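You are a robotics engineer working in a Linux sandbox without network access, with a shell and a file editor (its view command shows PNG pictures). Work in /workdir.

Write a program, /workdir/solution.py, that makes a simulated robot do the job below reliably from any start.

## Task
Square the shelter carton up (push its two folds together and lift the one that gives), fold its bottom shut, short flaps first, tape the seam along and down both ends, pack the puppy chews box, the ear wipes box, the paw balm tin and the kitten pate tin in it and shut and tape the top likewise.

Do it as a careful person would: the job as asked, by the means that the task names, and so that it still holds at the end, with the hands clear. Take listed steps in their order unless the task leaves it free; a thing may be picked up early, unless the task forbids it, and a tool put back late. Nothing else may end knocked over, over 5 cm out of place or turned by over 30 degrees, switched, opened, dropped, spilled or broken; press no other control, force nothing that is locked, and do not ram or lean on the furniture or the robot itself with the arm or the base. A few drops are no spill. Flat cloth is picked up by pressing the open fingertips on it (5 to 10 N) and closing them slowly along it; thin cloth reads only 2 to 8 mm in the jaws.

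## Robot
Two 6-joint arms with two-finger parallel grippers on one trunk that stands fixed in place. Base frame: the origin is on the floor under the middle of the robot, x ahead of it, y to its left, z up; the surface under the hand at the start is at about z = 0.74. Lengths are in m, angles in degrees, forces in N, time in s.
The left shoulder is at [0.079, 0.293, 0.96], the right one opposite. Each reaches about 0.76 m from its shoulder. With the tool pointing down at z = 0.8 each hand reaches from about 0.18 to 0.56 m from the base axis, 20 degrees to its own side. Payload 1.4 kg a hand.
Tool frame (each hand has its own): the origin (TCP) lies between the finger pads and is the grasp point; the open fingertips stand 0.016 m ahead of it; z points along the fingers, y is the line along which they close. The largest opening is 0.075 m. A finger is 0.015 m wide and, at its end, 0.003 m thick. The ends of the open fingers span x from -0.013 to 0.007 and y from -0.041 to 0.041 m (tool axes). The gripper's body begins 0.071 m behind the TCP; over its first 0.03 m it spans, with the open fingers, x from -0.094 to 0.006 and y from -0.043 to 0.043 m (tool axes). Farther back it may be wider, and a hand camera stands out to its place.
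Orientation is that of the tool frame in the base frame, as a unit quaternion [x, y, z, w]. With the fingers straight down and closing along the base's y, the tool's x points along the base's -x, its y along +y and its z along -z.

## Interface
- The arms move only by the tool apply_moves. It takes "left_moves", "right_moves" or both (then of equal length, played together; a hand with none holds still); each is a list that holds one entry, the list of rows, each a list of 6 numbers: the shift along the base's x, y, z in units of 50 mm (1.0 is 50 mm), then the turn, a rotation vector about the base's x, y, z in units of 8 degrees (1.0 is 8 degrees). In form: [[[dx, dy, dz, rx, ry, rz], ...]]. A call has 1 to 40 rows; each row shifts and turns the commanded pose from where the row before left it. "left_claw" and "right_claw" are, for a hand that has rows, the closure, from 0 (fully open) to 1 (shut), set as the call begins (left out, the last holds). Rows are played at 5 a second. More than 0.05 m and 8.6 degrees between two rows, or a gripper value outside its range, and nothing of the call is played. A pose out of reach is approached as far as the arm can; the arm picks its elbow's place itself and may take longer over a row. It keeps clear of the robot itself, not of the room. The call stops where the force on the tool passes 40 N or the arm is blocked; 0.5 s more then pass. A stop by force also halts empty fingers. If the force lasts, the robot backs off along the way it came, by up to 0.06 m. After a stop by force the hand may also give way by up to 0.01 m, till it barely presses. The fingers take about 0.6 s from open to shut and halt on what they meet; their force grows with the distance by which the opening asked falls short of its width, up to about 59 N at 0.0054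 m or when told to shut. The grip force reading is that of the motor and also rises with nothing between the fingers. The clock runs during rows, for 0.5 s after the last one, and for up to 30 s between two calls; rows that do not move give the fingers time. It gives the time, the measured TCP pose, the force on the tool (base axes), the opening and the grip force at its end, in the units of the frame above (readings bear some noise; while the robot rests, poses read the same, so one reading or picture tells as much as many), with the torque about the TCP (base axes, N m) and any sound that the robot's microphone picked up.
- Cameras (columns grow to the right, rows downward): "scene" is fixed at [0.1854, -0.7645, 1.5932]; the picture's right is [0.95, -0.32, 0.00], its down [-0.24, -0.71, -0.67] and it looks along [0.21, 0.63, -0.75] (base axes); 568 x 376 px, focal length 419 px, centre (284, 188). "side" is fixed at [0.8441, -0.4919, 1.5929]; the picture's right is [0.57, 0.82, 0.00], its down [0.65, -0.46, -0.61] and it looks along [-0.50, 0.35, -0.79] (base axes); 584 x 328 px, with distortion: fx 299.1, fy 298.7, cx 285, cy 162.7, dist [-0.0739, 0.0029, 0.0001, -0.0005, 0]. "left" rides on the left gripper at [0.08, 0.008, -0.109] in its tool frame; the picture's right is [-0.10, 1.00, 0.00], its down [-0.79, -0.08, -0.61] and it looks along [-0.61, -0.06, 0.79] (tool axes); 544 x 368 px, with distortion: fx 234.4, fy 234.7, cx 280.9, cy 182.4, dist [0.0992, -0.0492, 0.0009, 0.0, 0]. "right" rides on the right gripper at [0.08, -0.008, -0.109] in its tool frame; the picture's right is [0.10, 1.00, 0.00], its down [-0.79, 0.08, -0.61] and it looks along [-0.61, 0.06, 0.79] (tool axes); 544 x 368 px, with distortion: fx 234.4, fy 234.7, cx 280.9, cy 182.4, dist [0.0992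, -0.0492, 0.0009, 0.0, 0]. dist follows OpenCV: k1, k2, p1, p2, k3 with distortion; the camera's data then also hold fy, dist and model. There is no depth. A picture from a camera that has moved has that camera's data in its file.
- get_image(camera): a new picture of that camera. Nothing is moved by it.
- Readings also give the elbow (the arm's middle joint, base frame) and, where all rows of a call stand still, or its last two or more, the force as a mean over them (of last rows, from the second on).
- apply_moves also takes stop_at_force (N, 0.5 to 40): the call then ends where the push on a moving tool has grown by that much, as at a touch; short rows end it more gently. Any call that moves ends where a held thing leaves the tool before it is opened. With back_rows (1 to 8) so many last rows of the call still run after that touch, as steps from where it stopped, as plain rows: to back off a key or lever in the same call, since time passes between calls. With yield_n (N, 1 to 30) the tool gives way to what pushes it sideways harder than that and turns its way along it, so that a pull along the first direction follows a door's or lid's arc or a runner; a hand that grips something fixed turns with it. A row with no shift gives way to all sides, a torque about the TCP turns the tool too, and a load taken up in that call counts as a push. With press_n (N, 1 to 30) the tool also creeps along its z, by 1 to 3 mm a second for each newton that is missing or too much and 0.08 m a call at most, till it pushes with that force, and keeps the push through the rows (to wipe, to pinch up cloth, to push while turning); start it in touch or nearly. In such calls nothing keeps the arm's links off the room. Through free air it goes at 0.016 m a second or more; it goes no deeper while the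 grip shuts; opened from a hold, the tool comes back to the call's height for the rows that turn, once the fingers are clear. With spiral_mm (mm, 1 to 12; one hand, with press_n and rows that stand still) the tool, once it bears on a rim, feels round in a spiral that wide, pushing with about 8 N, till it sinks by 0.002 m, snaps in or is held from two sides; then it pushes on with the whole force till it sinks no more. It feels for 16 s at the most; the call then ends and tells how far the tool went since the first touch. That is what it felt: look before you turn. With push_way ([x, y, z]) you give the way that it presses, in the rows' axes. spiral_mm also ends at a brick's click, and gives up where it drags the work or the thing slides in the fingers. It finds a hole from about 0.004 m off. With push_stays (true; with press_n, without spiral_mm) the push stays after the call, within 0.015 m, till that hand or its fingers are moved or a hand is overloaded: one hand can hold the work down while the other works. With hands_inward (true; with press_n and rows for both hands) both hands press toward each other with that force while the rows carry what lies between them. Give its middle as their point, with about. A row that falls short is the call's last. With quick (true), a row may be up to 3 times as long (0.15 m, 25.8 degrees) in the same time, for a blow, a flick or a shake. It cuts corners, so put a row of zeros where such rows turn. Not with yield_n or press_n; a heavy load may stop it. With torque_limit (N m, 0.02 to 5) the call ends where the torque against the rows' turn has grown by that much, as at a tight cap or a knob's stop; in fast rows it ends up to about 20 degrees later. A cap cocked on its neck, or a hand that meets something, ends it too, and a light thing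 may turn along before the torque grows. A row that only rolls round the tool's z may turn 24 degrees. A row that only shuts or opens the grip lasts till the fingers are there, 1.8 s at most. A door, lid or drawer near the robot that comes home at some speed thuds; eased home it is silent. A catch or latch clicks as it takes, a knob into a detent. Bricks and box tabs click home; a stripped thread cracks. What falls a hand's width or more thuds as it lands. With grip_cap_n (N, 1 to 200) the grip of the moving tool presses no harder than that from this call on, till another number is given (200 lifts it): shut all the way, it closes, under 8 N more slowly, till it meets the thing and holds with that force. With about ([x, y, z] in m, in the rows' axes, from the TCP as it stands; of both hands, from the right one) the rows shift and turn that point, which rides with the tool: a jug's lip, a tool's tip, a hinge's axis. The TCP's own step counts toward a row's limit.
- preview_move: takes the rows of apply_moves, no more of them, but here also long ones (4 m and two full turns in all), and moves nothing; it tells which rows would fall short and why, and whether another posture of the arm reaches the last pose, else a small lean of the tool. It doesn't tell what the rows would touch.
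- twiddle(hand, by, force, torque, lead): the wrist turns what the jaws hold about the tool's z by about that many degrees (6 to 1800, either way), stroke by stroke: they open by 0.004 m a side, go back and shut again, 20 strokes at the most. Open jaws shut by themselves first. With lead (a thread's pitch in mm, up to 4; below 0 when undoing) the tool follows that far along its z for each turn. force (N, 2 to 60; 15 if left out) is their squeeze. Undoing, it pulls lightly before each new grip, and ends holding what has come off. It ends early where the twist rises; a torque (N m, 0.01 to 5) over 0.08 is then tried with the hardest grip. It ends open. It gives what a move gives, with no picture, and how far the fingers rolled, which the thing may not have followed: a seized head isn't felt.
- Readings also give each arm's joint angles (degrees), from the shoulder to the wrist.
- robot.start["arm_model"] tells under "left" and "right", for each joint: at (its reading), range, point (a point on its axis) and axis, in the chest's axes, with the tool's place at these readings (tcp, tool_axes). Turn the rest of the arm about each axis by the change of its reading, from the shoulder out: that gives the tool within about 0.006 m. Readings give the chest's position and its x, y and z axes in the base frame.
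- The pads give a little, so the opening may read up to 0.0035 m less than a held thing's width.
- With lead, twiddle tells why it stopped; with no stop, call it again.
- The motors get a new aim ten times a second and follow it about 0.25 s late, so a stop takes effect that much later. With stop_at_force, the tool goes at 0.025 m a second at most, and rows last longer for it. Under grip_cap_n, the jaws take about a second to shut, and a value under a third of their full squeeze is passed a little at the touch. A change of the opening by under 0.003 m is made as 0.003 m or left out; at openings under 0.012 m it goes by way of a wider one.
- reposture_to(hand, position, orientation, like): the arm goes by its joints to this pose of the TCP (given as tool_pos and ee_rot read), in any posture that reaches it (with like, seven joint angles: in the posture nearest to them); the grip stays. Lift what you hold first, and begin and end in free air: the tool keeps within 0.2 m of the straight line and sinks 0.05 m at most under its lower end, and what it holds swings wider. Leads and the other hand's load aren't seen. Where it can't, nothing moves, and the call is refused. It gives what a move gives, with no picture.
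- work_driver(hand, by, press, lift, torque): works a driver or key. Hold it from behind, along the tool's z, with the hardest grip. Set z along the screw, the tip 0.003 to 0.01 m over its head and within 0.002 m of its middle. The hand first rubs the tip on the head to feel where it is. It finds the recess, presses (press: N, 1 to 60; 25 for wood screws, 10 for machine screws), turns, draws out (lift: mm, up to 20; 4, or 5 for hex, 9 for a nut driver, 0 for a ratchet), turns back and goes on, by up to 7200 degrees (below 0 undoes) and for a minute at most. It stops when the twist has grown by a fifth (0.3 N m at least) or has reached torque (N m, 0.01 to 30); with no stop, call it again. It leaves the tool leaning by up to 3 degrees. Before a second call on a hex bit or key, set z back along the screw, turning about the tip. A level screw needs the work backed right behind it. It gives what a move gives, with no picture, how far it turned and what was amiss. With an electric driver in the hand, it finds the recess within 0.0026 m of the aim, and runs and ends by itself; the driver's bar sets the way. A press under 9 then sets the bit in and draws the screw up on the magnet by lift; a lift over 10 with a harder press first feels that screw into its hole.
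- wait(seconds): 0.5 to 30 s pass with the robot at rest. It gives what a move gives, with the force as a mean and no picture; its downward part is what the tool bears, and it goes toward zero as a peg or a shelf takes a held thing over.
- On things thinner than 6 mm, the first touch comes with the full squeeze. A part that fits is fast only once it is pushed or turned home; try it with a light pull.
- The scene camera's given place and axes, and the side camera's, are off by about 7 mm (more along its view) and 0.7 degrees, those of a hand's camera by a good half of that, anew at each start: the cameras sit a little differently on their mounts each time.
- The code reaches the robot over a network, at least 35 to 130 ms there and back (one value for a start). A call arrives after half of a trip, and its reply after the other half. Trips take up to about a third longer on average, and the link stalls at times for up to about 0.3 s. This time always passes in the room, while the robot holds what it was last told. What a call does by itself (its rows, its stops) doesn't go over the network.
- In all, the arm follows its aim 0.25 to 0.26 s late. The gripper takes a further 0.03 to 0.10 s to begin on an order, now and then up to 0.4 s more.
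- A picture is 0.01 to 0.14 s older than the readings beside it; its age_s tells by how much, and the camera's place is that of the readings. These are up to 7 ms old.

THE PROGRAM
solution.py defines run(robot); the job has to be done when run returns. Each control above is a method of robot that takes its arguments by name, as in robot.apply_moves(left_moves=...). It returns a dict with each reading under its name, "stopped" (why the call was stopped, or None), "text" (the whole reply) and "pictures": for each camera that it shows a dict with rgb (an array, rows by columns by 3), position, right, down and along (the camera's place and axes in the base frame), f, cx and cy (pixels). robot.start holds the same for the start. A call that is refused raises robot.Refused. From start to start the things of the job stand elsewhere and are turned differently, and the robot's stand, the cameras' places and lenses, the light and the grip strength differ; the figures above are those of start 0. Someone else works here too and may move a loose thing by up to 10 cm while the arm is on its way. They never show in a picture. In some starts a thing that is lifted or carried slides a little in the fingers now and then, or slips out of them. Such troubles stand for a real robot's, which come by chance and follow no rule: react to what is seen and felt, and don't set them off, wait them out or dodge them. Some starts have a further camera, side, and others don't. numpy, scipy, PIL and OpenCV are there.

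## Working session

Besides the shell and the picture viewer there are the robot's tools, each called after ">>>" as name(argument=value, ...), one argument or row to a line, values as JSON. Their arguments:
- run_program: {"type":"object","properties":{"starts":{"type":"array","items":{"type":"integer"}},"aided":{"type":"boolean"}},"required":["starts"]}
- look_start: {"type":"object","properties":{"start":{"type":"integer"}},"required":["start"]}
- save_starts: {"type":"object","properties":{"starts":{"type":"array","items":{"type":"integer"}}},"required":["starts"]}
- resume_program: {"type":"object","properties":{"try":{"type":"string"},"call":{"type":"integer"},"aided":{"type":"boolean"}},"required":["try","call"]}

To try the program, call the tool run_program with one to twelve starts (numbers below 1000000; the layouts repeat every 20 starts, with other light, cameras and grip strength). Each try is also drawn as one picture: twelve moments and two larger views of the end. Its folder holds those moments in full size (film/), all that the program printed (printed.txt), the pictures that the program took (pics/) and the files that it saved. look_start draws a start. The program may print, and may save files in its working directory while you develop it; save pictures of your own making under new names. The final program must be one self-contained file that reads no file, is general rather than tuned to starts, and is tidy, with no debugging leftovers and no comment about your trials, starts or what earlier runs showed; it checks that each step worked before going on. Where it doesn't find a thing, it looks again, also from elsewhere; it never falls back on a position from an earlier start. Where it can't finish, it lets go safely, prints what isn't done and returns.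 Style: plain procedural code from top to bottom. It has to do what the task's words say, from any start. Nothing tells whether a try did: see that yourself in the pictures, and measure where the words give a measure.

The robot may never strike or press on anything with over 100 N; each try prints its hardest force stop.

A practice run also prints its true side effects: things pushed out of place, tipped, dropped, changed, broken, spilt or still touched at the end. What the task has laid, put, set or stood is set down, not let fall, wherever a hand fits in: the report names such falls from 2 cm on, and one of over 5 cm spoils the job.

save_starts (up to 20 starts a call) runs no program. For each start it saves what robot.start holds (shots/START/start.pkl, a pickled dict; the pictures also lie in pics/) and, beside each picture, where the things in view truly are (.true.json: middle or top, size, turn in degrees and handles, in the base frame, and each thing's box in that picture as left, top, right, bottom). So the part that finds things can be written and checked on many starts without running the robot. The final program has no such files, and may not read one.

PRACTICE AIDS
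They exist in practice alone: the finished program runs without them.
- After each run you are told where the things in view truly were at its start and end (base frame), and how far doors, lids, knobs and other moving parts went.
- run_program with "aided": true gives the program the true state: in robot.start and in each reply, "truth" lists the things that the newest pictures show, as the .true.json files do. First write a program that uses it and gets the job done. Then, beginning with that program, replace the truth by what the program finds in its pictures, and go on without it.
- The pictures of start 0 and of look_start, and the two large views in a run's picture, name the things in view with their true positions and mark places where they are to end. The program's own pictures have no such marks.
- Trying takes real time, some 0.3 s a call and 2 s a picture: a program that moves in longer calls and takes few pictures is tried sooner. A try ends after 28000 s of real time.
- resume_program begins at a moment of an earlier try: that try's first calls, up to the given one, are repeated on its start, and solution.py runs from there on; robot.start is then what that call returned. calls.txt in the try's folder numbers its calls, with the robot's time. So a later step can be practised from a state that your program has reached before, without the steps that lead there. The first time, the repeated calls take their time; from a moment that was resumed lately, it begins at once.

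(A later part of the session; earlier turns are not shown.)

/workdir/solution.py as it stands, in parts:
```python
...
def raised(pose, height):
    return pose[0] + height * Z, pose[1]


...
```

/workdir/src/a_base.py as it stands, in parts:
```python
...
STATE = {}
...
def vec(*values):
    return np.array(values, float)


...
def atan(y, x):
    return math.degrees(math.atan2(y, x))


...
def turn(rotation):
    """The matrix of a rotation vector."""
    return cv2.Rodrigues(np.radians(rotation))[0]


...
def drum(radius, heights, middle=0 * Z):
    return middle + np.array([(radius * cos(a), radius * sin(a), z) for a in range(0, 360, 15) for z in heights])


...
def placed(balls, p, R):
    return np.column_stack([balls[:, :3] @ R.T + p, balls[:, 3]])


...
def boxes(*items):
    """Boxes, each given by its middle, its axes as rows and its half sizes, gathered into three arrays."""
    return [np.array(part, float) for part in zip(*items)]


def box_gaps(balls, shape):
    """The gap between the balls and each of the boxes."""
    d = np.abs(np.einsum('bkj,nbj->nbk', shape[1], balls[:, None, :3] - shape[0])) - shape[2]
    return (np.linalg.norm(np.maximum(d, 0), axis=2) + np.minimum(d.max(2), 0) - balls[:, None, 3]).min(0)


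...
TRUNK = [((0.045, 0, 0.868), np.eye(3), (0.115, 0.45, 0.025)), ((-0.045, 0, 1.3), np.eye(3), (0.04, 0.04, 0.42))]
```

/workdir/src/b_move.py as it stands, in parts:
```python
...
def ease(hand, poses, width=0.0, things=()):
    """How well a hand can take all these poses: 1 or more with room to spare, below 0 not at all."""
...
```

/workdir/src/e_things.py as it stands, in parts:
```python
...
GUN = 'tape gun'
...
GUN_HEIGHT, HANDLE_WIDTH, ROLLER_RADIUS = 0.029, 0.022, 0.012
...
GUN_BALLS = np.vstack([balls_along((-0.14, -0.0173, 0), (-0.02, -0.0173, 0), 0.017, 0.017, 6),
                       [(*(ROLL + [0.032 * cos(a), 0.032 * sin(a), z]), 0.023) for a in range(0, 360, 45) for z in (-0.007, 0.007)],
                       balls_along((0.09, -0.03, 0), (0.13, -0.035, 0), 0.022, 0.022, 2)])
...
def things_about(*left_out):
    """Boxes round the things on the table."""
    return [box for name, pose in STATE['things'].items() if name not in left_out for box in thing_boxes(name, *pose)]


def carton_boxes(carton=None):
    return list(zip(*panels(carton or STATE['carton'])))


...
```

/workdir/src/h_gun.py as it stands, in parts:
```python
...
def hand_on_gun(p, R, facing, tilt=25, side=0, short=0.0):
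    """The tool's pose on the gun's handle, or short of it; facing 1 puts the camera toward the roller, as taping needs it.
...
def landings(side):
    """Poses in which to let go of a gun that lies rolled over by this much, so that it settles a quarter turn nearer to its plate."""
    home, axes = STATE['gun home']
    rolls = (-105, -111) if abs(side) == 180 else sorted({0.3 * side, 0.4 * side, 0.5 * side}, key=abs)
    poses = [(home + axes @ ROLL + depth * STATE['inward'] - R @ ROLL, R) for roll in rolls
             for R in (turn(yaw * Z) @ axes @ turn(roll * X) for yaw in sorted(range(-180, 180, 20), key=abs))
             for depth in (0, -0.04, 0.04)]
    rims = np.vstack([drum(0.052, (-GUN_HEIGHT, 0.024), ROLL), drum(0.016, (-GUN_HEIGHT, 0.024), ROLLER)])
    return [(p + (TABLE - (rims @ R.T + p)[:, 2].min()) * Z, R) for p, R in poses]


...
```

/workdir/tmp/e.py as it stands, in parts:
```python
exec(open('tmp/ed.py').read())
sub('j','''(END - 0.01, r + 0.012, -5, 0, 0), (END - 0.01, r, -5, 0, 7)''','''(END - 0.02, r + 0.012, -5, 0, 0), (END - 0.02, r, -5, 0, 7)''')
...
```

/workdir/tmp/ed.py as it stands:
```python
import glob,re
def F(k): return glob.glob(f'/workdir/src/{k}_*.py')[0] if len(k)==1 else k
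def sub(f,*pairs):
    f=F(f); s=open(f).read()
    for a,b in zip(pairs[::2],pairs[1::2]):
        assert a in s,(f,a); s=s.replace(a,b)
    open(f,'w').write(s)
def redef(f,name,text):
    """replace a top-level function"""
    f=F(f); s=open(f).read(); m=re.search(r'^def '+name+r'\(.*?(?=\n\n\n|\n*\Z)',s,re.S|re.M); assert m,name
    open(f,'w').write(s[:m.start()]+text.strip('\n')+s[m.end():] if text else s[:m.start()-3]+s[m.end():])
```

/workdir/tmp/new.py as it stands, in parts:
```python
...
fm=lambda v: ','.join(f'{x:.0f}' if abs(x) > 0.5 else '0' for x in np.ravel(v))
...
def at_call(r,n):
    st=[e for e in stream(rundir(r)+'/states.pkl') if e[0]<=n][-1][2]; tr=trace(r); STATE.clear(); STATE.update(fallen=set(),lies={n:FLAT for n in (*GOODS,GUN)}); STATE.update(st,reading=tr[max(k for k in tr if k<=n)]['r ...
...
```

>>> resume_program(
  try="096_start426",
  call=203,
  aided=true,
)

```text
start 426: the program ran to its end; ended at 430 s after 7 calls; force stops 0; side effects: none; picture: runs/097_start426/film.png
truly, at the start (base frame, m): shelter carton middle [0.301, -0.112, 0.742], turned -93.0 degrees; puppy chews box middle [0.237, 0.051, 0.757], turned 89.0 degrees; shelter carton inside top [0.257, -0.11, 0.818], turned -93.0 degrees; ear wipes box middle [0.4, 0.222, 0.753], turned -54.0 degrees; paw balm tin middle [0.203, 0.237, 0.755], turned -23.0 degrees; kitten pate tin middle [0.334, 0.127, 0.757], turned 6.0 degrees; treat tube middle [0.355, 0.356, 0.781], turned -86.0 degrees; treat tube middle [0.464, 0.332, 0.781], turned -100.0 degrees; treat tube middle [0.246, 0.366, 0.781], turned -89.0 degrees; shelter carton left bottom flap middle [0.218, -0.073, 0.748], turned to 0.0 degrees (shut 90.0, open 0.0); shelter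 carton left wall middle [0.303, -0.077, 0.748], turned to 2.0 degrees (shut 90.0, open 0.0); shelter carton front bottom flap middle [0.213, -0.108, 0.742], turned to 0.0 degrees (shut 90.0, open 0.0); shelter carton left top flap middle [0.388, -0.081, 0.748], turned to 0.0 degrees (shut 90.0, open 0.0); shelter carton back bottom flap middle [0.205, -0.257, 0.751], turned to 0.0 degrees (shut 90.0, open 0.0); shelter carton front top flap middle [0.39, -0.116, 0.742], turned to 0.0 degrees (shut 90.0, open 0.0); shelter carton back wall middle [0.294, -0.261, 0.751], turned to 178.0 degrees (shut 90.0, open 0.0)
truly, at the end (base frame, m): shelter carton middle [0.25, -0.195, 0.866], turned -61.0 degrees; puppy chews box middle [0.223, 0.081, 0.757], turned 59.0 degrees; shelter carton inside top [0.317, -0.157, 0.911], turned -61.0 degrees; ear wipes box middle [0.4, 0.222, 0.753], turned -54.0 degrees; paw balm tin middle [0.203, 0.237, 0.755], turned -23.0 degrees; kitten pate tin middle [0.334, 0.127, 0.757], turned 6.0 degrees; shelter carton right wall middle [0.372, -0.255, 0.866], turned to 89.6 degrees (shut 90.0, open 0.0); shelter carton right bottom flap middle [0.354, -0.222, 0.915], turned to 86.9 degrees (shut 90.0, open 0.0); red tape gun middle [0.393, -0.626, 0.767], turned 75.0 degrees; shelter carton front bottom flap middle [0.275, -0.181, 0.943], turned to 47.0 degrees (shut 90.0, open 0.0); keeper cap middle [0.275, 0.505, 0.749], turned -99.0 degrees; shelter carton right top flap middle [0.372, -0.255, 0.782], turned to 0.5 degrees (shut 90.0, open 0.0); shelter carton back bottom flap middle [0.361, -0.134, 0.944], turned to 46.3 degrees (shut 90.0, open 0.0); leaflet middle [0.602, -0.423, 0.873], turned -91.0 degrees; treat tube middle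 [0.246, 0.366, 0.781], turned -89.0 degrees; spinner base middle [0.416, 0.604, 0.756], turned -92.0 degrees
truly, parts that move: shelter carton left bottom flap turns from 90 (shut) to 0 (open) degrees: 0 at the start, 0 to 154.8 on the way, 87 at the end; shelter carton left wall turns from 90 (shut) to 0 (open) degrees: 2 at the start, 2 to 135 on the way, 89.6 at the end; shelter carton front bottom flap turns from 90 (shut) to 0 (open) degrees: 0 at the start, 0 to 90.3 on the way, 47 at the end; shelter carton left top flap turns from 90 (shut) to 0 (open) degrees: 0 at the start, 0 to 0.1 on the way, 0.1 at the end; shelter carton back bottom flap turns from 90 (shut) to 0 (open) degrees: 0 at the start, 0 to 90 on the way, 46.3 at the end; shelter carton front top flap turns from 90 (shut) to 0 (open) degrees: 0 at the start, 0 to 3.4 on the way, 0.2 at the end; shelter carton back wall turns from 90 (shut) to 0 (open) degrees: 178 at the start, 45 to 178 on the way, 90.4 at the end; shelter carton back top flap turns from 90 (shut) to 0 (open) degrees: 0 at the start, -0.3 to 1.9 on the way, 1.3 at the end
```

```bash
cd /workdir && cat runs/097*/sum.txt
```

```text
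   210 fallen 0.50 401,-627,770 yaw74 side-179 up6 | true 393,-626,767 yaw75 tilt174
FAIL @210 NoPosture('no posture to take the fallen gun') choose:458<rescue_gun:1567<attempt:2280<EXTRA:2474
```

```bash
cd /workdir && cat > tmp/q3.py <<'E'
exec(open('/workdir/tmp/new.py').read())
at_call('097_426',210); p=vec(401,-627,770)/1000; side=-180; R=turn(74*Z)@turn(-6*Y)@turn(-179*X); others=things_about(GUN)+carton_boxes()
def handiness(pose, style):
    poses = [hand_on_gun(*raised(pose, up), *style, short=short) for up, short in ((0, 0), (0, 0.075), (0.05, 0))]
    return ease('right', poses, 0.06, others)
L=landings(side); cl=[box_gaps(placed(GUN_BALLS, *pose), boxes(*TRUNK, STATE['room'][1], *others)).min() for pose in L]
for st in [(facing, tilt - 7 * facing, side) for tilt in (18, 32, 0, -14,-27) for facing in (-1, 1)]:
    h=[handiness(q,st) for q in L]; b=int(np.argmax(np.minimum(h,np.array(cl)/.03)))
    print(st,'%.1f'%handiness((p,R),st),'%.1f %.1f %.3f'%(max(h),h[b],cl[b]),fm(atan(L[b][1][1,0],L[b][1][0,0])))
E
python3 tmp/q3.py
```

```text
(-1, 25, -180) -2.1 -0.2 -0.2 0.024 -113
(1, 11, -180) -1.4 -0.0 -0.0 0.004 -93
(-1, 39, -180) -3.3 -0.3 -0.3 0.009 7
(1, 25, -180) -1.7 -0.1 -0.1 0.005 7
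(-1, 7, -180) -0.2 -0.1 -0.1 0.020 -133
(1, -7, -180) 0.7 -0.1 -0.1 0.004 -13
(-1, -7, -180) 0.5 0.3 -0.0 0.030 -113
(1, -21, -180) 3.3 -0.0 -0.0 0.014 -33
(-1, -20, -180) 0.9 0.9 -0.0 0.002 -93
(1, -34, -180) 3.7 -0.0 -0.0 0.045 -53
```

```bash
cd /workdir && sed -i 's/drum(0.052, (-GUN_HEIGHT, 0.024), ROLL)/drum(0.06, (-GUN_HEIGHT, 0.024), ROLL)/' src/h_gun.py && python3 tmp/q3.py
```

```text
(-1, 25, -180) -2.1 -0.1 -0.1 0.011 -53
(1, 11, -180) -1.4 -0.1 -0.1 0.005 -33
(-1, 39, -180) -3.3 -0.1 -0.1 0.016 -33
(1, 25, -180) -1.7 -0.2 -0.2 -0.003 7
(-1, 7, -180) -0.2 -0.1 -0.1 0.023 -133
(1, -7, -180) 0.7 -0.2 -0.2 0.041 -33
(-1, -7, -180) 0.5 0.4 -0.2 0.029 -153
(1, -21, -180) 3.3 -0.1 -0.1 0.006 -33
(-1, -20, -180) 0.9 1.2 -0.1 0.013 -33
(1, -34, -180) 3.7 -0.0 -0.0 0.044 -53
```

```bash
cd /workdir && cat > tmp/e1.py <<'E'
exec(open('tmp/ed.py').read())
sub('h',"drum(0.06, (-GUN_HEIGHT","drum(0.052, (-GUN_HEIGHT",
"    rolls = (-105, -111) if abs(side) == 180 else sorted({0.3 * side, 0.4 * side, 0.5 * side}, key=abs)\n","    rolls = sorted({share * side for share in (0.3, 0.45, 0.6)}, key=abs)\n")
E
python3 tmp/e1.py; cat tmp/all.sh; time sh tmp/all.sh "21" "27" 2>&1 | tail -8 | cut -c1-200
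```

```text
export OMP_NUM_THREADS=1 OPENBLAS_NUM_THREADS=1; cd /workdir; python3 tmp/mock.py ${1:-0 1 2 3 4 5 6 7 8 9} > tmp/o0 2>&1 & python3 tmp/mock.py ${2:-10 11 12 13 14 15 16 17 18 19} > tmp/o1 2>&1; wait; cat tmp/o0 tmp/o1
21 x38 B-0.4 B-0.1 B0.8 [tape the carto 0.6] S-15,-15,35 w p [tip the carton 0.4] T-16:0.7 C35+-2 [tip the carton 0.3] T7+4:0.7 T0 c w C35+-2
27 x49 S0,-15,41 c p T0 C41+0 [look 0.5] T0+4 T0 c! p c w b p C41+0
real	2m33.183s
user	3m30.151s
sys	0m3.837s
```

```bash
cd /workdir && cat src/j_tape.py
```

```text
# ---------------------------------------------------------------- taping

END = HALF_LENGTH + CARD
TAIL = 0.052
LEADER = np.array([(x, y, z) for x, y in ((0.103, -0.007), (0.131, -0.049)) for z in (0.008, 0.024)])
LEAN = 54
BEYOND = 0.0045  # The roller runs this much nearer to the robot than the readings tell.
READY = END + ROLLER_RADIUS + 0.03, -0.02, -5


def seam_point(carton, right, away, up):
    """A point given from the middle of the shut flaps' outer face."""
    along, across = seam_axes(carton)
    return carton['middle'] + right * along + away * across + (HALF_HEIGHT + CARD / 2 + up) * Z


def gun_at(carton, right, up, lean):
    """The gun's pose with its roller at a point of the seam and its handle leaning to the left.

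    Low on the left wall it also cants away from the robot, which keeps the wrist off the trunk."""
    along = seam_axes(carton)[0]
    ahead, back = sin(lean) * along - cos(lean) * Z, cos(lean) * along + sin(lean) * Z
    point = seam_point(carton, right, BEYOND, up)
    cant = np.interp(point[2] - TABLE, (0.055, 0.1), (8, 0)) * (right < 0)
    R = turn(-cant * along) @ np.column_stack([ahead, back, np.cross(ahead, back)])
    return point - R @ ROLLER, R


def rolling(carton, right, up, lean, leftward=0, down=0):
    return carrying_gun(*gun_at(carton, right, up, lean), -leftward * seam_axes(carton)[0] - down * Z)


def roller_error(right, up):
    """By how much the roller is to the right of a point of the seam, beyond it and above it."""
    p, R = gun_in_hand()
    return np.array([*seam_axes(STATE['carton']), Z]) @ (p + R @ ROLLER - seam_point(STATE['carton'], right, BEYOND, up))


def roll(steps, steadying=None, corrections=2):
    """Takes the roller through steps, making up what the soft arm leaves over in the directions in which the roller is free.

    Where the roller first presses on a face, it feels where that face is. The left hand may push against it meanwhile.
    Tells whether the roller got through; if it is caught or goes astray, it is lifted off."""
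    carton, felt, trim = STATE['carton'], STATE['felt'], STATE['trim']
    for right, up, lean, leftward, down in steps:
        pressed = np.array([leftward != 0, False, down > 1])
        for left_over in range(corrections, -1, -1):
            aimed = dict(carton, middle=carton['middle'] + (felt + trim) @ [*seam_axes(carton), Z])
            ways = {'right': [rolling(aimed, right, up, lean, leftward, down)]}
            move(ways | {'left': [steadying(0.6 * leftward)]} if steadying else ways, step=0.006)
            error = roller_error(right, up) - felt
            if np.abs(error).max() > 0.03:
                lift_gun(0.1)
                return False
            if not left_over or np.abs(error[~pressed]).max() < 0.0045:
                break
            trim[~pressed] = np.clip(trim - 0.8 * np.clip(error, -0.012, 0.012), -0.02, 0.02)[~pressed]
        first = pressed & (felt == 0)
        felt[first] = np.clip(error - 0.0025 * X, -0.008, (0.008, 0, 0.014))[first]
    return True


def gauge_gun():
    """Measures with the left camera, from both sides of the seam, how the gun sits in the fingers.

    The free edge of the tape that runs to the roller tells most about that, so it counts several times."""
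    p, R = gun_in_hand()
    pics = [look_from('left', p, around(p, atan(-R[1, 1], -R[0, 1]) + aside, 25, 0.28), claw=0)[0] for aside in (-25, 25)]
    pics = [located(dict(pic, held={hand: EMPTY for hand in SIDE})) for pic in pics]
    for count in (0, 4):
        pose, agree, _ = fit_parts(pics, coloured_parts(GUN) + count * [('amber', LEADER)], p, R, vec(0.006, 0.004, 0.015, 0.1, 3, 1))
        if agree > 60:
            p, R = pose
    place, axes = tool('right')
    STATE['gun grasp'] = R.T @ (place - p), R.T @ axes


def holding(carton, up, force=0, rightward=0):
    """The left hand with a finger on each long flap, near their left ends."""
    along = seam_axes(carton)[0]
    return touch('left', seam_point(carton, -0.085, 0, up), frame(-Z + tan(35) * along, -along), rightward * along - force * Z)


def hold_flaps():
    carton = STATE['carton']
    travel('left', holding(carton, 0.082), claw=0)
    move({'left': [holding(carton, 0.047), holding(carton, 0.03, 6)]}, step=0.01)
    for up, force, claw in ((0.017, 11, 0.25), (0.005, 13, 0.5), (0.0, 13, 0.6)):
        move({'left': [holding(carton, up, force)]}, step=0.005, claw=claw, grip_cap_n=200)
    STATE['carton'] = with_flaps(carton, 90.0, 90.0)


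def last_edge():
    """The roller's steps to the left edge, round it without a load, and down the left wall."""
    r, lean = ROLLER_RADIUS, LEAN
    return [(-0.07, r, lean - 20, 0, 7), (0.008 - END, r, lean - 12, 0, 7), (0.004 - END, r + 0.003, lean - 10, 0, 0),
            (-END - r - 0.008, r + 0.002, lean - 4, 0, 0), (-END - r - 0.008, -0.011, lean, 0, 0),
            (-END - r, -0.011, lean, -7, 0.5), (-END - r, -TAIL, lean, -7, 0.5)]


def bracing(carton, style, up, force=0, rightward=0):
    """The shut left hand on the far flap, where it steadies the carton while the gun passes."""
    right, away, bearing, tilt, spin = style
    lean = turn(bearing * Z) @ seam_axes(carton)[0]
    return touch('left', seam_point(carton, right, away, up), frame(tan(tilt) * lean - Z, -lean) @ turn(spin * Z),
                 rightward * seam_axes(carton)[0] - force * Z)


def brace_style(carton):
    """The score and style of the best way to steady the carton; the robot keeps a wide gap between its arms."""
    guns = np.vstack([placed(GUN_BALLS, *gun_at(carton, *step[:3])) for step in last_edge()])
    arms = np.vstack([aimed_arm('right', rolling(carton, *step), HANDLE_WIDTH) for step in last_edge()])
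    walls = carton_boxes(carton)

    def score(style):
        pose = bracing(carton, style, 0.002)
        reach = min(ease('left', [pose, raised(pose, 0.03)], things=walls), freedom('left', bracing(carton, style, 0.002, 14)))
        if reach < 0:
            return reach - 9
        apart = ball_gap(aimed_arm('left', bracing(carton, style, 0.002, 14)), arms)
        return min(reach, ball_gap(arm_balls('left', *pose, 0.0), guns) / 0.022, (apart - 0.048) / 0.015, 3.5 + np.dot(style, (5, -10, 0, -0.025, 0)))

    styles = itertools.product((-0.06, -0.03, 0.0), (0.048, 0.059), range(-78, 1, 10), (45, 52, 59, 66, 72), range(-90, 31, 20))
    return max((score(style), style) for style in styles)


def taping_ease(carton):
    """How well both hands can tape a carton that stands like this, clear of the boards behind it."""
    STATE['gun grasp'] = hand_on_gun(0 * Z, np.eye(3), 1)
    score = min(*(freedom('right', rolling(carton, *step), HANDLE_WIDTH) for step in [READY] + last_edge()),
                0.5 + box_gaps(placed(GUN_BALLS, *gun_at(carton, *READY)), boxes(*STATE['room'][1:])).min() / 0.02)
    return min(score, brace_style(carton)[0] / 1.1) if score > 0 else score


def tape_right_half():
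    """Tapes up the right wall and on to the middle of the seam, while the left hand holds the flaps shut."""
    hold_flaps()
    carton, r = STATE['carton'], ROLLER_RADIUS
    STATE.update(felt=np.zeros(3), trim=np.zeros(3))
    through = roll([(END + r + 0.012, -TAIL, -5, 0, 0), (END + r, -TAIL, -5, 7, 0), (END + r, -0.01, -5, 7, 0), (END + r + 0.003, -0.008, -5, 0, 0),
                    (END + r, r + 0.01, -5, 0, 0), (END - 0.014, r + 0.012, -5, 0, 0), (END - 0.014, r, -5, 0, 7), (0.05, r, 0, 0, 7), (0.0, r, 5, 0, 7)],
                   functools.partial(holding, carton, 0, 13))
    p, R = tool('left')
    move({'left': [(p + 0.003 * Z, R), (p + 0.02 * Z, R)]}, step=0.005)
    move({'left': [(p + 0.06 * Z - 0.08 * seam_axes(carton)[0], R)]})
    rest('left')
    return through


def tape_left_half():
    """Tapes the rest of the seam and down the left wall, while the left hand steadies the carton."""
    carton, beside = STATE['carton'], -END - ROLLER_RADIUS
    STATE['felt'][0] = 0
    if not roll(last_edge()[:1]):
        return
    brace = functools.partial(bracing, carton, brace_style(carton)[1])
    travel('left', brace(0.03), claw=1)
    move({'left': [brace(0.002), brace(0.002, 14)]}, step=0.008)
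    steadying = functools.partial(brace, 0.002, 14)
    through = roll(last_edge()[1:3], steadying, corrections=0) and roll(last_edge()[3:] + [(beside - 0.012, -TAIL, LEAN, 0, 0)], steadying)
    move({'left': [brace(0.002), brace(0.04)]}, step=0.01)
    rest('left')
    if through:
        move({'right': [rolling(carton, beside - 0.03, 0.06, LEAN), rolling(carton, -END, 0.09, 20)]}, step=0.025)


def lay_tape():
    take_gun(1)
    lift_gun(0.06)
    travel('right', rolling(STATE['carton'], *READY))
    check_carton()
    gauge_gun()
    if tape_right_half():
        tape_left_half()
    travel('right', carrying_gun(*raised(STATE['gun park'], 0.07)))
    lay_gun(*STATE['gun park'])


def bare_spots(carton):
    """How many points of the seam, and of the end walls below it, look like the card beside them."""
    along, wall = seam_axes(carton)[0], seam_point(carton, END, 0, -0.03)
    eyes = [eye for eye in around(wall, heading(carton) - 105, 40, 0.24) if unit(eye - wall) @ along > 0.42]
    pics, count = STATE['last look'] + look_from('right', wall, eyes, claw=0), 0
    spots = [(right, 0, Z) for right in np.linspace(-0.095, 0.095, 15)]
    spots += [(side * END, -down, side * along) for side in (1, -1) for down in (0.012, 0.022, 0.032, 0.042)]
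    for right, up, normal in spots:
        points = np.array([seam_point(carton, right, away, up) for away in (-0.012, 0.012, -0.045, 0.045)])
        contrasts = [abs(sample(pic[channel], project(pic, points)).ravel() @ [0.5, 0.5, -0.5, -0.5]) for pic in pics for channel in ('warm', 'light')
                     if unit(pic['eye'][0] - points[0]) @ normal > 0.3 and visible(pic, points).all()]
        count += max(contrasts, default=1) < 0.075
    return count


def tape_seam():
    for _ in range(3):
        stand_at(*STATE['taping stand'])
        lay_tape()
        carton = look_at_carton(STATE['carton'], with_flaps(STATE['carton'], long=50.0))
        shut = carton[upper_end(carton)][:2].min() > 75
        if shut and bare_spots(carton) < 2:
            return
    if not shut:
        raise Failed('the tape does not hold the flaps')
    print(f'The tape holds the {upper_end(carton)} shut, but part of the seam still looks bare.')
```

```bash
cd /workdir && cp -r src bak/src_17 && python3 build.py final && python3 -m pyflakes solution.py 2>&1 | head; wc solution.py
```

```text
python3.13: No module named pyflakes
  2308  14863 112319 solution.py
```

>>> run_program(
  starts=[500,501,502,503,504,505,506,507,508,509,510,511],
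)

```text
start 500: the program ran to its end; ended at 1121 s after 537 calls; force stops 0; side effects: none; picture: runs/098_start500/film.png
truly, at the start (base frame, m): shelter carton middle [0.374, -0.13, 0.742], turned -113.0 degrees; puppy chews box middle [0.456, 0.196, 0.757], turned 136.0 degrees; shelter carton inside top [0.333, -0.113, 0.818], turned -113.0 degrees; ear wipes box middle [0.305, 0.231, 0.753], turned 132.0 degrees; paw balm tin middle [0.321, 0.087, 0.755], turned -167.0 degrees; kitten pate tin middle [0.426, 0.065, 0.757], turned 38.0 degrees; shelter carton left bottom flap middle [0.31, -0.064, 0.748], turned to 0.0 degrees (shut 90.0, open 0.0); shelter carton front bottom flap middle [0.293, -0.095, 0.742], turned to 0.0 degrees (shut 90.0, open 0.0); shelter carton left wall middle [0.388, -0.098, 0.748], turned to 2.0 degrees (shut 90.0, open 0.0); shelter carton back bottom flap middle [0.234, -0.233, 0.751], turned to 0.0 degrees (shut 90.0, open 0.0); shelter carton back wall middle [0.315, -0.268, 0.751], turned to 178.0 degrees (shut 90.0, open 0.0); shelter carton left top flap middle [0.466, -0.131, 0.748], turned to 0.0 degrees (shut 90.0, open 0.0); treat tube middle [0.293, 0.377, 0.781], turned -88.0 degrees; shelter carton front top flap middle [0.456, -0.165, 0.742], turned to 0.0 degrees (shut 90.0, open 0.0); shelter carton right wall middle [0.301, -0.3, 0.744], turned to 2.0 degrees (shut 90.0, open 0.0); keeper cap middle [0.318, 0.517, 0.749], turned -98.0 degrees
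truly, at the end (base frame, m): shelter carton middle [0.471, -0.134, 0.792], turned -53.0 degrees; puppy chews box middle [0.413, -0.115, 0.764], turned 33.0 degrees; ear wipes box middle [0.466, -0.189, 0.76], turned 38.0 degrees; paw balm tin middle [0.365, -0.173, 0.762], turned 163.0 degrees; kitten pate tin middle [0.409, -0.215, 0.763], turned -97.0 degrees; shelter carton left top flap middle [0.366, -0.121, 0.839], turned to 90.6 degrees (shut 90.0, open 0.0); shelter carton left wall middle [0.343, -0.091, 0.792], turned to 89.4 degrees (shut 90.0, open 0.0); shelter carton back top flap middle [0.379, -0.204, 0.843], turned to 90.3 degrees (shut 90.0, open 0.0); shelter carton front top flap middle [0.44, -0.157, 0.843], turned to 90.4 degrees (shut 90.0, open 0.0); shelter carton back wall middle [0.349, -0.227, 0.792], turned to 90.6 degrees (shut 90.0, open 0.0); shelter carton right top flap middle [0.454, -0.24, 0.839], turned to 90.8 degrees (shut 90.0, open 0.0); shelter carton right bottom flap middle [0.454, -0.24, 0.745], turned to 89.7 degrees (shut 90.0, open 0.0); shelter carton right wall middle [0.477, -0.27, 0.792], turned to 89.4 degrees (shut 90.0, open 0.0); red tape gun middle [0.398, -0.508, 0.769], turned 7.0 degrees; wiring chart middle [0.674, -0.046, 0.873], turned 89.0 degrees
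truly, parts that move: shelter carton left bottom flap turns from 90 (shut) to 0 (open) degrees: 0 at the start, 0 to 154.9 on the way, 89.8 at the end; shelter carton front bottom flap turns from 90 (shut) to 0 (open) degrees: 0 at the start, 0 to 90.4 on the way, 90.1 at the end; shelter carton left wall turns from 90 (shut) to 0 (open) degrees: 2 at the start, 2 to 135 on the way, 89.4 at the end; shelter carton back bottom flap turns from 90 (shut) to 0 (open) degrees: 0 at the start, 0 to 90.3 on the way, 90.1 at the end; shelter carton back wall turns from 90 (shut) to 0 (open) degrees: 178 at the start, 45 to 178 on the way, 90.6 at the end; shelter carton left top flap turns from 90 (shut) to 0 (open) degrees: 0 at the start, 0 to 138.6 on the way, 90.6 at the end; shelter carton front top flap turns from 90 (shut) to 0 (open) degrees: 0 at the start, -0.8 to 90.4 on the way, 90.4 at the end; shelter carton right wall turns from 90 (shut) to 0 (open) degrees: 2 at the start, 2 to 90.5 on the way, 89.4 at the end

start 501: the program ran to its end; ended at 1474 s after 655 calls; force stops 0; side effects: none; picture: runs/098_start501/film.png
truly, at the start (base frame, m): shelter carton middle [0.35, -0.124, 0.742], turned -125.0 degrees; puppy chews box middle [0.606, -0.095, 0.757], turned 137.0 degrees; shelter carton inside top [0.313, -0.099, 0.818], turned -125.0 degrees; ear wipes box middle [0.547, 0.02, 0.753], turned -105.0 degrees; paw balm tin middle [0.468, 0.097, 0.755], turned 69.0 degrees; kitten pate tin middle [0.505, -0.274, 0.757], turned 88.0 degrees; shelter carton back top flap middle [0.337, -0.298, 0.751], turned to 0.0 degrees (shut 90.0, open 0.0); shelter carton back wall middle [0.264, -0.247, 0.751], turned to 178.0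 degrees (shut 90.0, open 0.0); shelter carton front top flap middle [0.423, -0.175, 0.742], turned to 0.0 degrees (shut 90.0, open 0.0); shelter carton left top flap middle [0.44, -0.144, 0.748], turned to 0.0 degrees (shut 90.0, open 0.0); shelter carton left wall middle [0.37, -0.095, 0.748], turned to 2.0 degrees (shut 90.0, open 0.0); shelter carton back bottom flap middle [0.191, -0.196, 0.751], turned to 0.0 degrees (shut 90.0, open 0.0); wiring chart middle [0.607, -0.393, 0.873], turned 50.0 degrees; shelter carton front bottom flap middle [0.277, -0.073, 0.742], turned to 0.0 degrees (shut 90.0, open 0.0); shelter carton left bottom flap middle [0.3, -0.047, 0.748], turned to 0.0 degrees (shut 90.0, open 0.0); red tape gun middle [0.135, -0.513, 0.769], turned -19.0 degrees
truly, at the end (base frame, m): shelter carton middle [0.429, -0.115, 0.792], turned -55.0 degrees; puppy chews box middle [0.375, -0.102, 0.764], turned -141.0 degrees; shelter carton inside top [0.366, -0.158, 0.748], turned -55.0 degrees; ear wipes box middle [0.444, -0.191, 0.76], turned -149.0 degrees; paw balm tin middle [0.326, -0.152, 0.761], turned 159.0 degrees; kitten pate tin middle [0.383, -0.221, 0.764], turned -112.0 degrees; shelter carton left top flap middle [0.324, -0.097, 0.839], turned to 90.0 degrees (shut 90.0, open 0.0); shelter carton left wall middle [0.302, -0.066, 0.792], turned to 89.9 degrees (shut 90.0, open 0.0); shelter carton back top flap middle [0.334, -0.18, 0.843], turned to 90.3 degrees (shut 90.0, open 0.0); shelter carton front top flap middle [0.397, -0.136, 0.843], turned to 90.3 degrees (shut 90.0, open 0.0); shelter carton left bottom flap middle [0.324, -0.097, 0.745], turned to 89.7 degrees (shut 90.0, open 0.0); shelter carton back wall middle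 [0.302, -0.202, 0.792], turned to 90.1 degrees (shut 90.0, open 0.0); shelter carton back bottom flap middle [0.334, -0.18, 0.742], turned to 90.0 degrees (shut 90.0, open 0.0); shelter carton front bottom flap middle [0.397, -0.136, 0.742], turned to 90.0 degrees (shut 90.0, open 0.0); leaflet middle [0.379, -0.662, 0.873], turned -130.0 degrees; red tape gun middle [0.133, -0.515, 0.769], turned -19.0 degrees
truly, parts that move: shelter carton back top flap turns from 90 (shut) to 0 (open) degrees: 0 at the start, 0 to 90.4 on the way, 90.3 at the end; shelter carton back wall turns from 90 (shut) to 0 (open) degrees: 178 at the start, 45 to 178 on the way, 90.1 at the end; shelter carton front top flap turns from 90 (shut) to 0 (open) degrees: 0 at the start, -2.6 to 90.3 on the way, 90.3 at the end; shelter carton left top flap turns from 90 (shut) to 0 (open) degrees: 0 at the start, -1.2 to 138.6 on the way, 90 at the end; shelter carton left wall turns from 90 (shut) to 0 (open) degrees: 2 at the start, 2 to 135 on the way, 89.9 at the end; shelter carton back bottom flap turns from 90 (shut) to 0 (open) degrees: 0 at the start, -1.5 to 90.4 on the way, 90 at the end; shelter carton front bottom flap turns from 90 (shut) to 0 (open) degrees: 0 at the start, -1.5 to 90.4 on the way, 90 at the end; shelter carton left bottom flap turns from 90 (shut) to 0 (open) degrees: 0 at the start, 0 to 155.3 on the way, 89.7 at the end

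start 502: the program ran to its end; ended at 1067 s after 500 calls; force stops 0; side effects: none; picture: runs/098_start502/film.png
truly, at the start (base frame, m): shelter carton middle [0.373, -0.189, 0.742], turned -109.0 degrees; puppy chews box middle [0.38, 0.032, 0.757], turned 7.0 degrees; shelter carton inside top [0.331, -0.174, 0.818], turned -109.0 degrees; ear wipes box middle [0.297, 0.158, 0.753], turned -58.0 degrees; paw balm tin middle [0.252, 0.057, 0.755], turned 100.0 degrees; kitten pate tin middle [0.497, 0.043, 0.757], turned 0.0 degrees; keeper cap middle [0.306, 0.428, 0.749], turned -99.0 degrees; shelter carton left wall middle [0.385, -0.156, 0.748], turned to 2.0 degrees (shut 90.0, open 0.0); spinner base middle [0.447, 0.528, 0.756], turned -92.0 degrees; shelter carton left bottom flap middle [0.305, -0.128, 0.748], turned to 0.0 degrees (shut 90.0, open 0.0); shelter carton front bottom flap middle [0.289, -0.159, 0.742], turned to 0.0 degrees (shut 90.0, open 0.0); shelter carton back wall middle [0.323, -0.33, 0.751], turned to 178.0 degrees (shut 90.0, open 0.0); shelter carton left top flap middle [0.465, -0.184, 0.748], turned to 0.0 degrees (shut 90.0, open 0.0); shelter carton front top flap middle [0.457, -0.219, 0.742], turned to 0.0 degrees (shut 90.0, open 0.0); shelter carton back bottom flap middle [0.239, -0.301, 0.751], turned to 0.0 degrees (shut 90.0, open 0.0); treat tube middle [0.387, 0.28, 0.781], turned -86.0 degrees
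truly, at the end (base frame, m): shelter carton middle [0.447, -0.139, 0.792], turned -56.0 degrees; puppy chews box middle [0.39, -0.116, 0.764], turned 31.0 degrees; shelter carton inside top [0.384, -0.182, 0.748], turned -56.0 degrees; ear wipes box middle [0.436, -0.189, 0.76], turned -142.0 degrees; paw balm tin middle [0.338, -0.164, 0.762], turned 147.0 degrees; kitten pate tin middle [0.387, -0.213, 0.763], turned -88.0 degrees; shelter carton left top flap middle [0.343, -0.122, 0.839], turned to 90.0 degrees (shut 90.0, open 0.0); shelter carton left wall middle [0.321, -0.09, 0.792], turned to 89.3 degrees (shut 90.0, open 0.0); shelter carton back top flap middle [0.353, -0.205, 0.843], turned to 90.3 degrees (shut 90.0, open 0.0); shelter carton front top flap middle [0.416, -0.161, 0.843], turned to 90.3 degrees (shut 90.0, open 0.0); shelter carton left bottom flap middle [0.343, -0.122, 0.745], turned to 89.7 degrees (shut 90.0, open 0.0); shelter carton back wall middle [0.321, -0.227, 0.792], turned to 90.7 degrees (shut 90.0, open 0.0); shelter carton back bottom flap middle [0.353, -0.205, 0.742], turned to 90.0 degrees (shut 90.0, open 0.0); shelter carton front bottom flap middle [0.416, -0.161, 0.742], turned to 90.0 degrees (shut 90.0, open 0.0); red tape gun middle [0.335, -0.539, 0.769], turned -1.0 degrees; shelter carton right wall middle [0.447, -0.276, 0.792], turned to 89.3 degrees (shut 90.0, open 0.0)
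truly, parts that move: shelter carton left wall turns from 90 (shut) to 0 (open) degrees: 2 at the start, 2 to 135 on the way, 89.3 at the end; shelter carton left bottom flap turns from 90 (shut) to 0 (open) degrees: 0 at the start, 0 to 155.4 on the way, 89.7 at the end; shelter carton front bottom flap turns from 90 (shut) to 0 (open) degrees: 0 at the start, -1.5 to 90.3 on the way, 90 at the end; shelter carton back wall turns from 90 (shut) to 0 (open) degrees: 178 at the start, 45 to 178 on the way, 90.7 at the end; shelter carton left top flap turns from 90 (shut) to 0 (open) degrees: 0 at the start, -3.3 to 138.6 on the way, 90 at the end; shelter carton front top flap turns from 90 (shut) to 0 (open) degrees: 0 at the start, 0 to 90.3 on the way, 90.3 at the end; shelter carton back bottom flap turns from 90 (shut) to 0 (open) degrees: 0 at the start, -1.5 to 90.3 on the way, 90 at the end; shelter carton right wall turns from 90 (shut) to 0 (open) degrees: 2 at the start, 2 to 135 on the way, 89.3 at the end

start 503: the program ran to its end; ended at 1170 s after 520 calls; force stops 0; side effects: none; picture: runs/098_start503/film.png
truly, at the start (base frame, m): shelter carton middle [0.4, -0.167, 0.742], turned -94.0 degrees; puppy chews box middle [0.404, 0.138, 0.757], turned -15.0 degrees; shelter carton inside top [0.356, -0.164, 0.818], turned -94.0 degrees; ear wipes box middle [0.523, -0.012, 0.753], turned -94.0 degrees; paw balm tin middle [0.52, 0.178, 0.755], turned -80.0 degrees; kitten pate tin middle [0.309, 0.133, 0.757], turned 27.0 degrees; shelter carton left bottom flap middle [0.318, -0.126, 0.748], turned to 0.0 degrees (shut 90.0, open 0.0); shelter carton front bottom flap middle [0.312, -0.161, 0.742], turned to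 0.0 degrees (shut 90.0, open 0.0); keeper cap middle [0.368, 0.447, 0.749], turned -101.0 degrees; treat tube middle [0.336, 0.308, 0.781], turned -91.0 degrees; shelter carton left wall middle [0.402, -0.132, 0.748], turned to 2.0 degrees (shut 90.0, open 0.0); shelter carton back bottom flap middle [0.302, -0.311, 0.751], turned to 0.0 degrees (shut 90.0, open 0.0); treat tube middle [0.445, 0.296, 0.781], turned -88.0 degrees; shelter carton back wall middle [0.391, -0.316, 0.751], turned to 178.0 degrees (shut 90.0, open 0.0); shelter carton left top flap middle [0.487, -0.137, 0.748], turned to 0.0 degrees (shut 90.0, open 0.0); shelter carton right bottom flap middle [0.304, -0.346, 0.744], turned to -0.0 degrees (shut 90.0, open 0.0)
truly, at the end (base frame, m): shelter carton middle [0.474, -0.135, 0.792], turned -53.0 degrees; puppy chews box middle [0.413, -0.115, 0.764], turned 32.0 degrees; shelter carton inside top [0.412, -0.181, 0.748], turned -53.0 degrees; ear wipes box middle [0.471, -0.187, 0.76], turned -147.0 degrees; paw balm tin middle [0.365, -0.17, 0.762], turned 171.0 degrees; kitten pate tin middle [0.417, -0.212, 0.763], turned -154.0 degrees; shelter carton left top flap middle [0.368, -0.122, 0.838], turned to 91.0 degrees (shut 90.0, open 0.0); shelter carton left wall middle [0.345, -0.092, 0.792], turned to 89.6 degrees (shut 90.0, open 0.0); shelter carton back top flap middle [0.381, -0.205, 0.843], turned to 90.4 degrees (shut 90.0, open 0.0); shelter carton front top flap middle [0.443, -0.158, 0.843], turned to 90.4 degrees (shut 90.0, open 0.0); shelter carton left bottom flap middle [0.368, -0.122, 0.745], turned to 89.7 degrees (shut 90.0, open 0.0); shelter carton back wall middle [0.351, -0.228, 0.792], turned to 90.4 degrees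 (shut 90.0, open 0.0); shelter carton back bottom flap middle [0.381, -0.205, 0.742], turned to 90.0 degrees (shut 90.0, open 0.0); shelter carton front bottom flap middle [0.443, -0.158, 0.742], turned to 90.0 degrees (shut 90.0, open 0.0); shelter carton right wall middle [0.479, -0.271, 0.792], turned to 89.6 degrees (shut 90.0, open 0.0); red tape gun middle [0.398, -0.573, 0.769], turned 2.0 degrees
truly, parts that move: shelter carton left bottom flap turns from 90 (shut) to 0 (open) degrees: 0 at the start, 0 to 155 on the way, 89.7 at the end; shelter carton front bottom flap turns from 90 (shut) to 0 (open) degrees: 0 at the start, 0 to 90.4 on the way, 90 at the end; shelter carton left wall turns from 90 (shut) to 0 (open) degrees: 2 at the start, 2 to 135 on the way, 89.6 at the end; shelter carton back bottom flap turns from 90 (shut) to 0 (open) degrees: 0 at the start, 0 to 90.4 on the way, 90 at the end; shelter carton back wall turns from 90 (shut) to 0 (open) degrees: 178 at the start, 45 to 178 on the way, 90.4 at the end; shelter carton left top flap turns from 90 (shut) to 0 (open) degrees: 0 at the start, -4.4 to 138.5 on the way, 91 at the end; shelter carton right bottom flap turns from 90 (shut) to 0 (open) degrees: -0 at the start, -0 to 158.5 on the way, 89.8 at the end; shelter carton right wall turns from 90 (shut) to 0 (open) degrees: 2 at the start, 2 to 135 on the way, 89.6 at the end

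start 504: the program ran to its end; ended at 1042 s after 486 calls; force stops 0; side effects: none; picture: runs/098_start504/film.png
truly, at the start (base frame, m): shelter carton middle [0.431, -0.218, 0.742], turned -103.0 degrees; puppy chews box middle [0.358, -0.02, 0.757], turned -55.0 degrees; shelter carton inside top [0.388, -0.208, 0.818], turned -103.0 degrees; ear wipes box middle [0.491, 0.192, 0.753], turned 89.0 degrees; paw balm tin middle [0.407, 0.088, 0.755], turned -6.0 degrees; kitten pate tin middle [0.484, 0.015, 0.757], turned 65.0 degrees; shelter carton left bottom flap middle [0.357, -0.165, 0.748], turned to 0.0 degrees (shut 90.0, open 0.0); shelter carton front bottom flap middle [0.345, -0.198, 0.742], turned to 0.0 degrees (shut 90.0, open 0.0); shelter carton left wall middle [0.44, -0.184, 0.748], turned to 2.0 degrees (shut 90.0, open 0.0); shelter carton back bottom flap middle [0.311, -0.344, 0.751], turned to 0.0 degrees (shut 90.0, open 0.0); treat tube middle [0.391, 0.292, 0.781], turned -93.0 degrees; shelter carton back wall middle [0.397, -0.364, 0.751], turned to 178.0 degrees (shut 90.0, open 0.0); keeper cap middle [0.429, 0.429, 0.749], turned -103.0 degrees; shelter carton left top flap middle [0.522, -0.204, 0.748], turned to 0.0 degrees (shut 90.0, open 0.0); shelter carton front top flap middle [0.518, -0.239, 0.742], turned to 0.0 degrees (shut 90.0, open 0.0); shelter carton right bottom flap middle [0.306, -0.379, 0.744], turned to -0.0 degrees (shut 90.0, open 0.0)
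truly, at the end (base frame, m): shelter carton middle [0.475, -0.133, 0.792], turned -53.0 degrees; puppy chews box middle [0.414, -0.11, 0.764], turned 34.0 degrees; shelter carton inside top [0.414, -0.18, 0.748], turned -53.0 degrees; ear wipes box middle [0.471, -0.183, 0.76], turned -143.0 degrees; paw balm tin middle [0.372, -0.169, 0.762], turned 107.0 degrees; kitten pate tin middle [0.414, -0.207, 0.763], turned 141.0 degrees; shelter carton left top flap middle [0.37, -0.121, 0.839], turned to 90.0 degrees (shut 90.0, open 0.0); shelter carton left wall middle [0.346, -0.09, 0.792], turned to 89.7 degrees (shut 90.0, open 0.0); shelter carton back top flap middle [0.383, -0.203, 0.843], turned to 90.3 degrees (shut 90.0, open 0.0); shelter carton front top flap middle [0.445, -0.156, 0.843], turned to 90.3 degrees (shut 90.0, open 0.0); shelter carton left bottom flap middle [0.37, -0.121, 0.745], turned to 89.7 degrees (shut 90.0, open 0.0); shelter carton back wall middle [0.352, -0.226, 0.792], turned to 90.3 degrees (shut 90.0, open 0.0); shelter carton right top flap middle [0.458, -0.239, 0.839], turned to 90.1 degrees (shut 90.0, open 0.0); shelter carton back bottom flap middle [0.383, -0.203, 0.742], turned to 90.0 degrees (shut 90.0, open 0.0); shelter carton front bottom flap middle [0.445, -0.156, 0.742], turned to 90.0 degrees (shut 90.0, open 0.0); shelter carton right wall middle [0.481, -0.269, 0.792], turned to 89.7 degrees (shut 90.0, open 0.0)
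truly, parts that move: shelter carton left bottom flap turns from 90 (shut) to 0 (open) degrees: 0 at the start, 0 to 155.1 on the way, 89.7 at the end; shelter carton front bottom flap turns from 90 (shut) to 0 (open) degrees: 0 at the start, -1.5 to 90.4 on the way, 90 at the end; shelter carton left wall turns from 90 (shut) to 0 (open) degrees: 2 at the start, 2 to 135 on the way, 89.7 at the end; shelter carton back bottom flap turns from 90 (shut) to 0 (open) degrees: 0 at the start, -1.5 to 90.3 on the way, 90 at the end; shelter carton back wall turns from 90 (shut) to 0 (open) degrees: 178 at the start, 45 to 178 on the way, 90.3 at the end; shelter carton left top flap turns from 90 (shut) to 0 (open) degrees: 0 at the start, -3.3 to 138.6 on the way, 90 at the end; shelter carton front top flap turns from 90 (shut) to 0 (open) degrees: 0 at the start, -0.3 to 90.3 on the way, 90.3 at the end; shelter carton right bottom flap turns from 90 (shut) to 0 (open) degrees: -0 at the start, -0 to 154.1 on the way, 89.7 at the end

start 505: the program ran to its end; ended at 406 s after 188 calls; force stops 0; side effects: none; picture: runs/098_start505/film.png
truly, at the start (base frame, m): shelter carton middle [0.391, -0.176, 0.742], turned -95.0 degrees; puppy chews box middle [0.329, 0.032, 0.757], turned 178.0 degrees; shelter carton inside top [0.347, -0.172, 0.818], turned -95.0 degrees; ear wipes box middle [0.45, 0.142, 0.753], turned -89.0 degrees; paw balm tin middle [0.562, 0.003, 0.755], turned 87.0 degrees; kitten pate tin middle [0.532, 0.102, 0.757], turned 172.0 degrees; keeper cap middle [0.372, 0.438, 0.749], turned -102.0 degrees; shelter carton left wall middle [0.394, -0.141, 0.748], turned to 2.0 degrees (shut 90.0, open 0.0); shelter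 carton left bottom flap middle [0.31, -0.134, 0.748], turned to 0.0 degrees (shut 90.0, open 0.0); shelter carton front bottom flap middle [0.303, -0.169, 0.742], turned to 0.0 degrees (shut 90.0, open 0.0); shelter carton left top flap middle [0.479, -0.149, 0.748], turned to 0.0 degrees (shut 90.0, open 0.0); shelter carton front top flap middle [0.48, -0.184, 0.742], turned to 0.0 degrees (shut 90.0, open 0.0); treat tube middle [0.337, 0.3, 0.781], turned -92.0 degrees; shelter carton back wall middle [0.378, -0.326, 0.751], turned to 178.0 degrees (shut 90.0, open 0.0); shelter carton back bottom flap middle [0.29, -0.318, 0.751], turned to 0.0 degrees (shut 90.0, open 0.0); spinner base middle [0.518, 0.531, 0.756], turned -95.0 degrees
truly, at the end (base frame, m): shelter carton middle [0.328, -0.171, 0.866], turned -83.0 degrees; puppy chews box middle [0.267, 0.05, 0.757], turned 180.0 degrees; shelter carton inside top [0.404, -0.162, 0.911], turned -83.0 degrees; ear wipes box middle [0.45, 0.142, 0.753], turned -89.0 degrees; paw balm tin middle [0.562, 0.003, 0.755], turned 87.0 degrees; kitten pate tin middle [0.532, 0.102, 0.757], turned 172.0 degrees; red tape gun middle [0.386, -0.625, 0.769], turned 30.0 degrees; keeper cap middle [0.372, 0.438, 0.749], turned -102.0 degrees; shelter carton right wall middle [0.417, -0.276, 0.866], turned to 87.4 degrees (shut 90.0, open 0.0); shelter carton right bottom flap middle [0.414, -0.239, 0.907], turned to 99.2 degrees (shut 90.0, open 0.0); treat tube middle [0.337, 0.3, 0.781], turned -92.0 degrees; shelter carton front bottom flap middle [0.327, -0.171, 0.955], turned to -1.5 degrees (shut 90.0, open 0.0); forked post middle [0.403, 0.77, 0.749], turned -1.0 degrees; spinner base middle [0.518, 0.531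, 0.756], turned -95.0 degrees; shelter carton right top flap middle [0.417, -0.276, 0.782], turned to -0.0 degrees (shut 90.0, open 0.0); treat tube middle [0.446, 0.286, 0.781], turned -89.0 degrees
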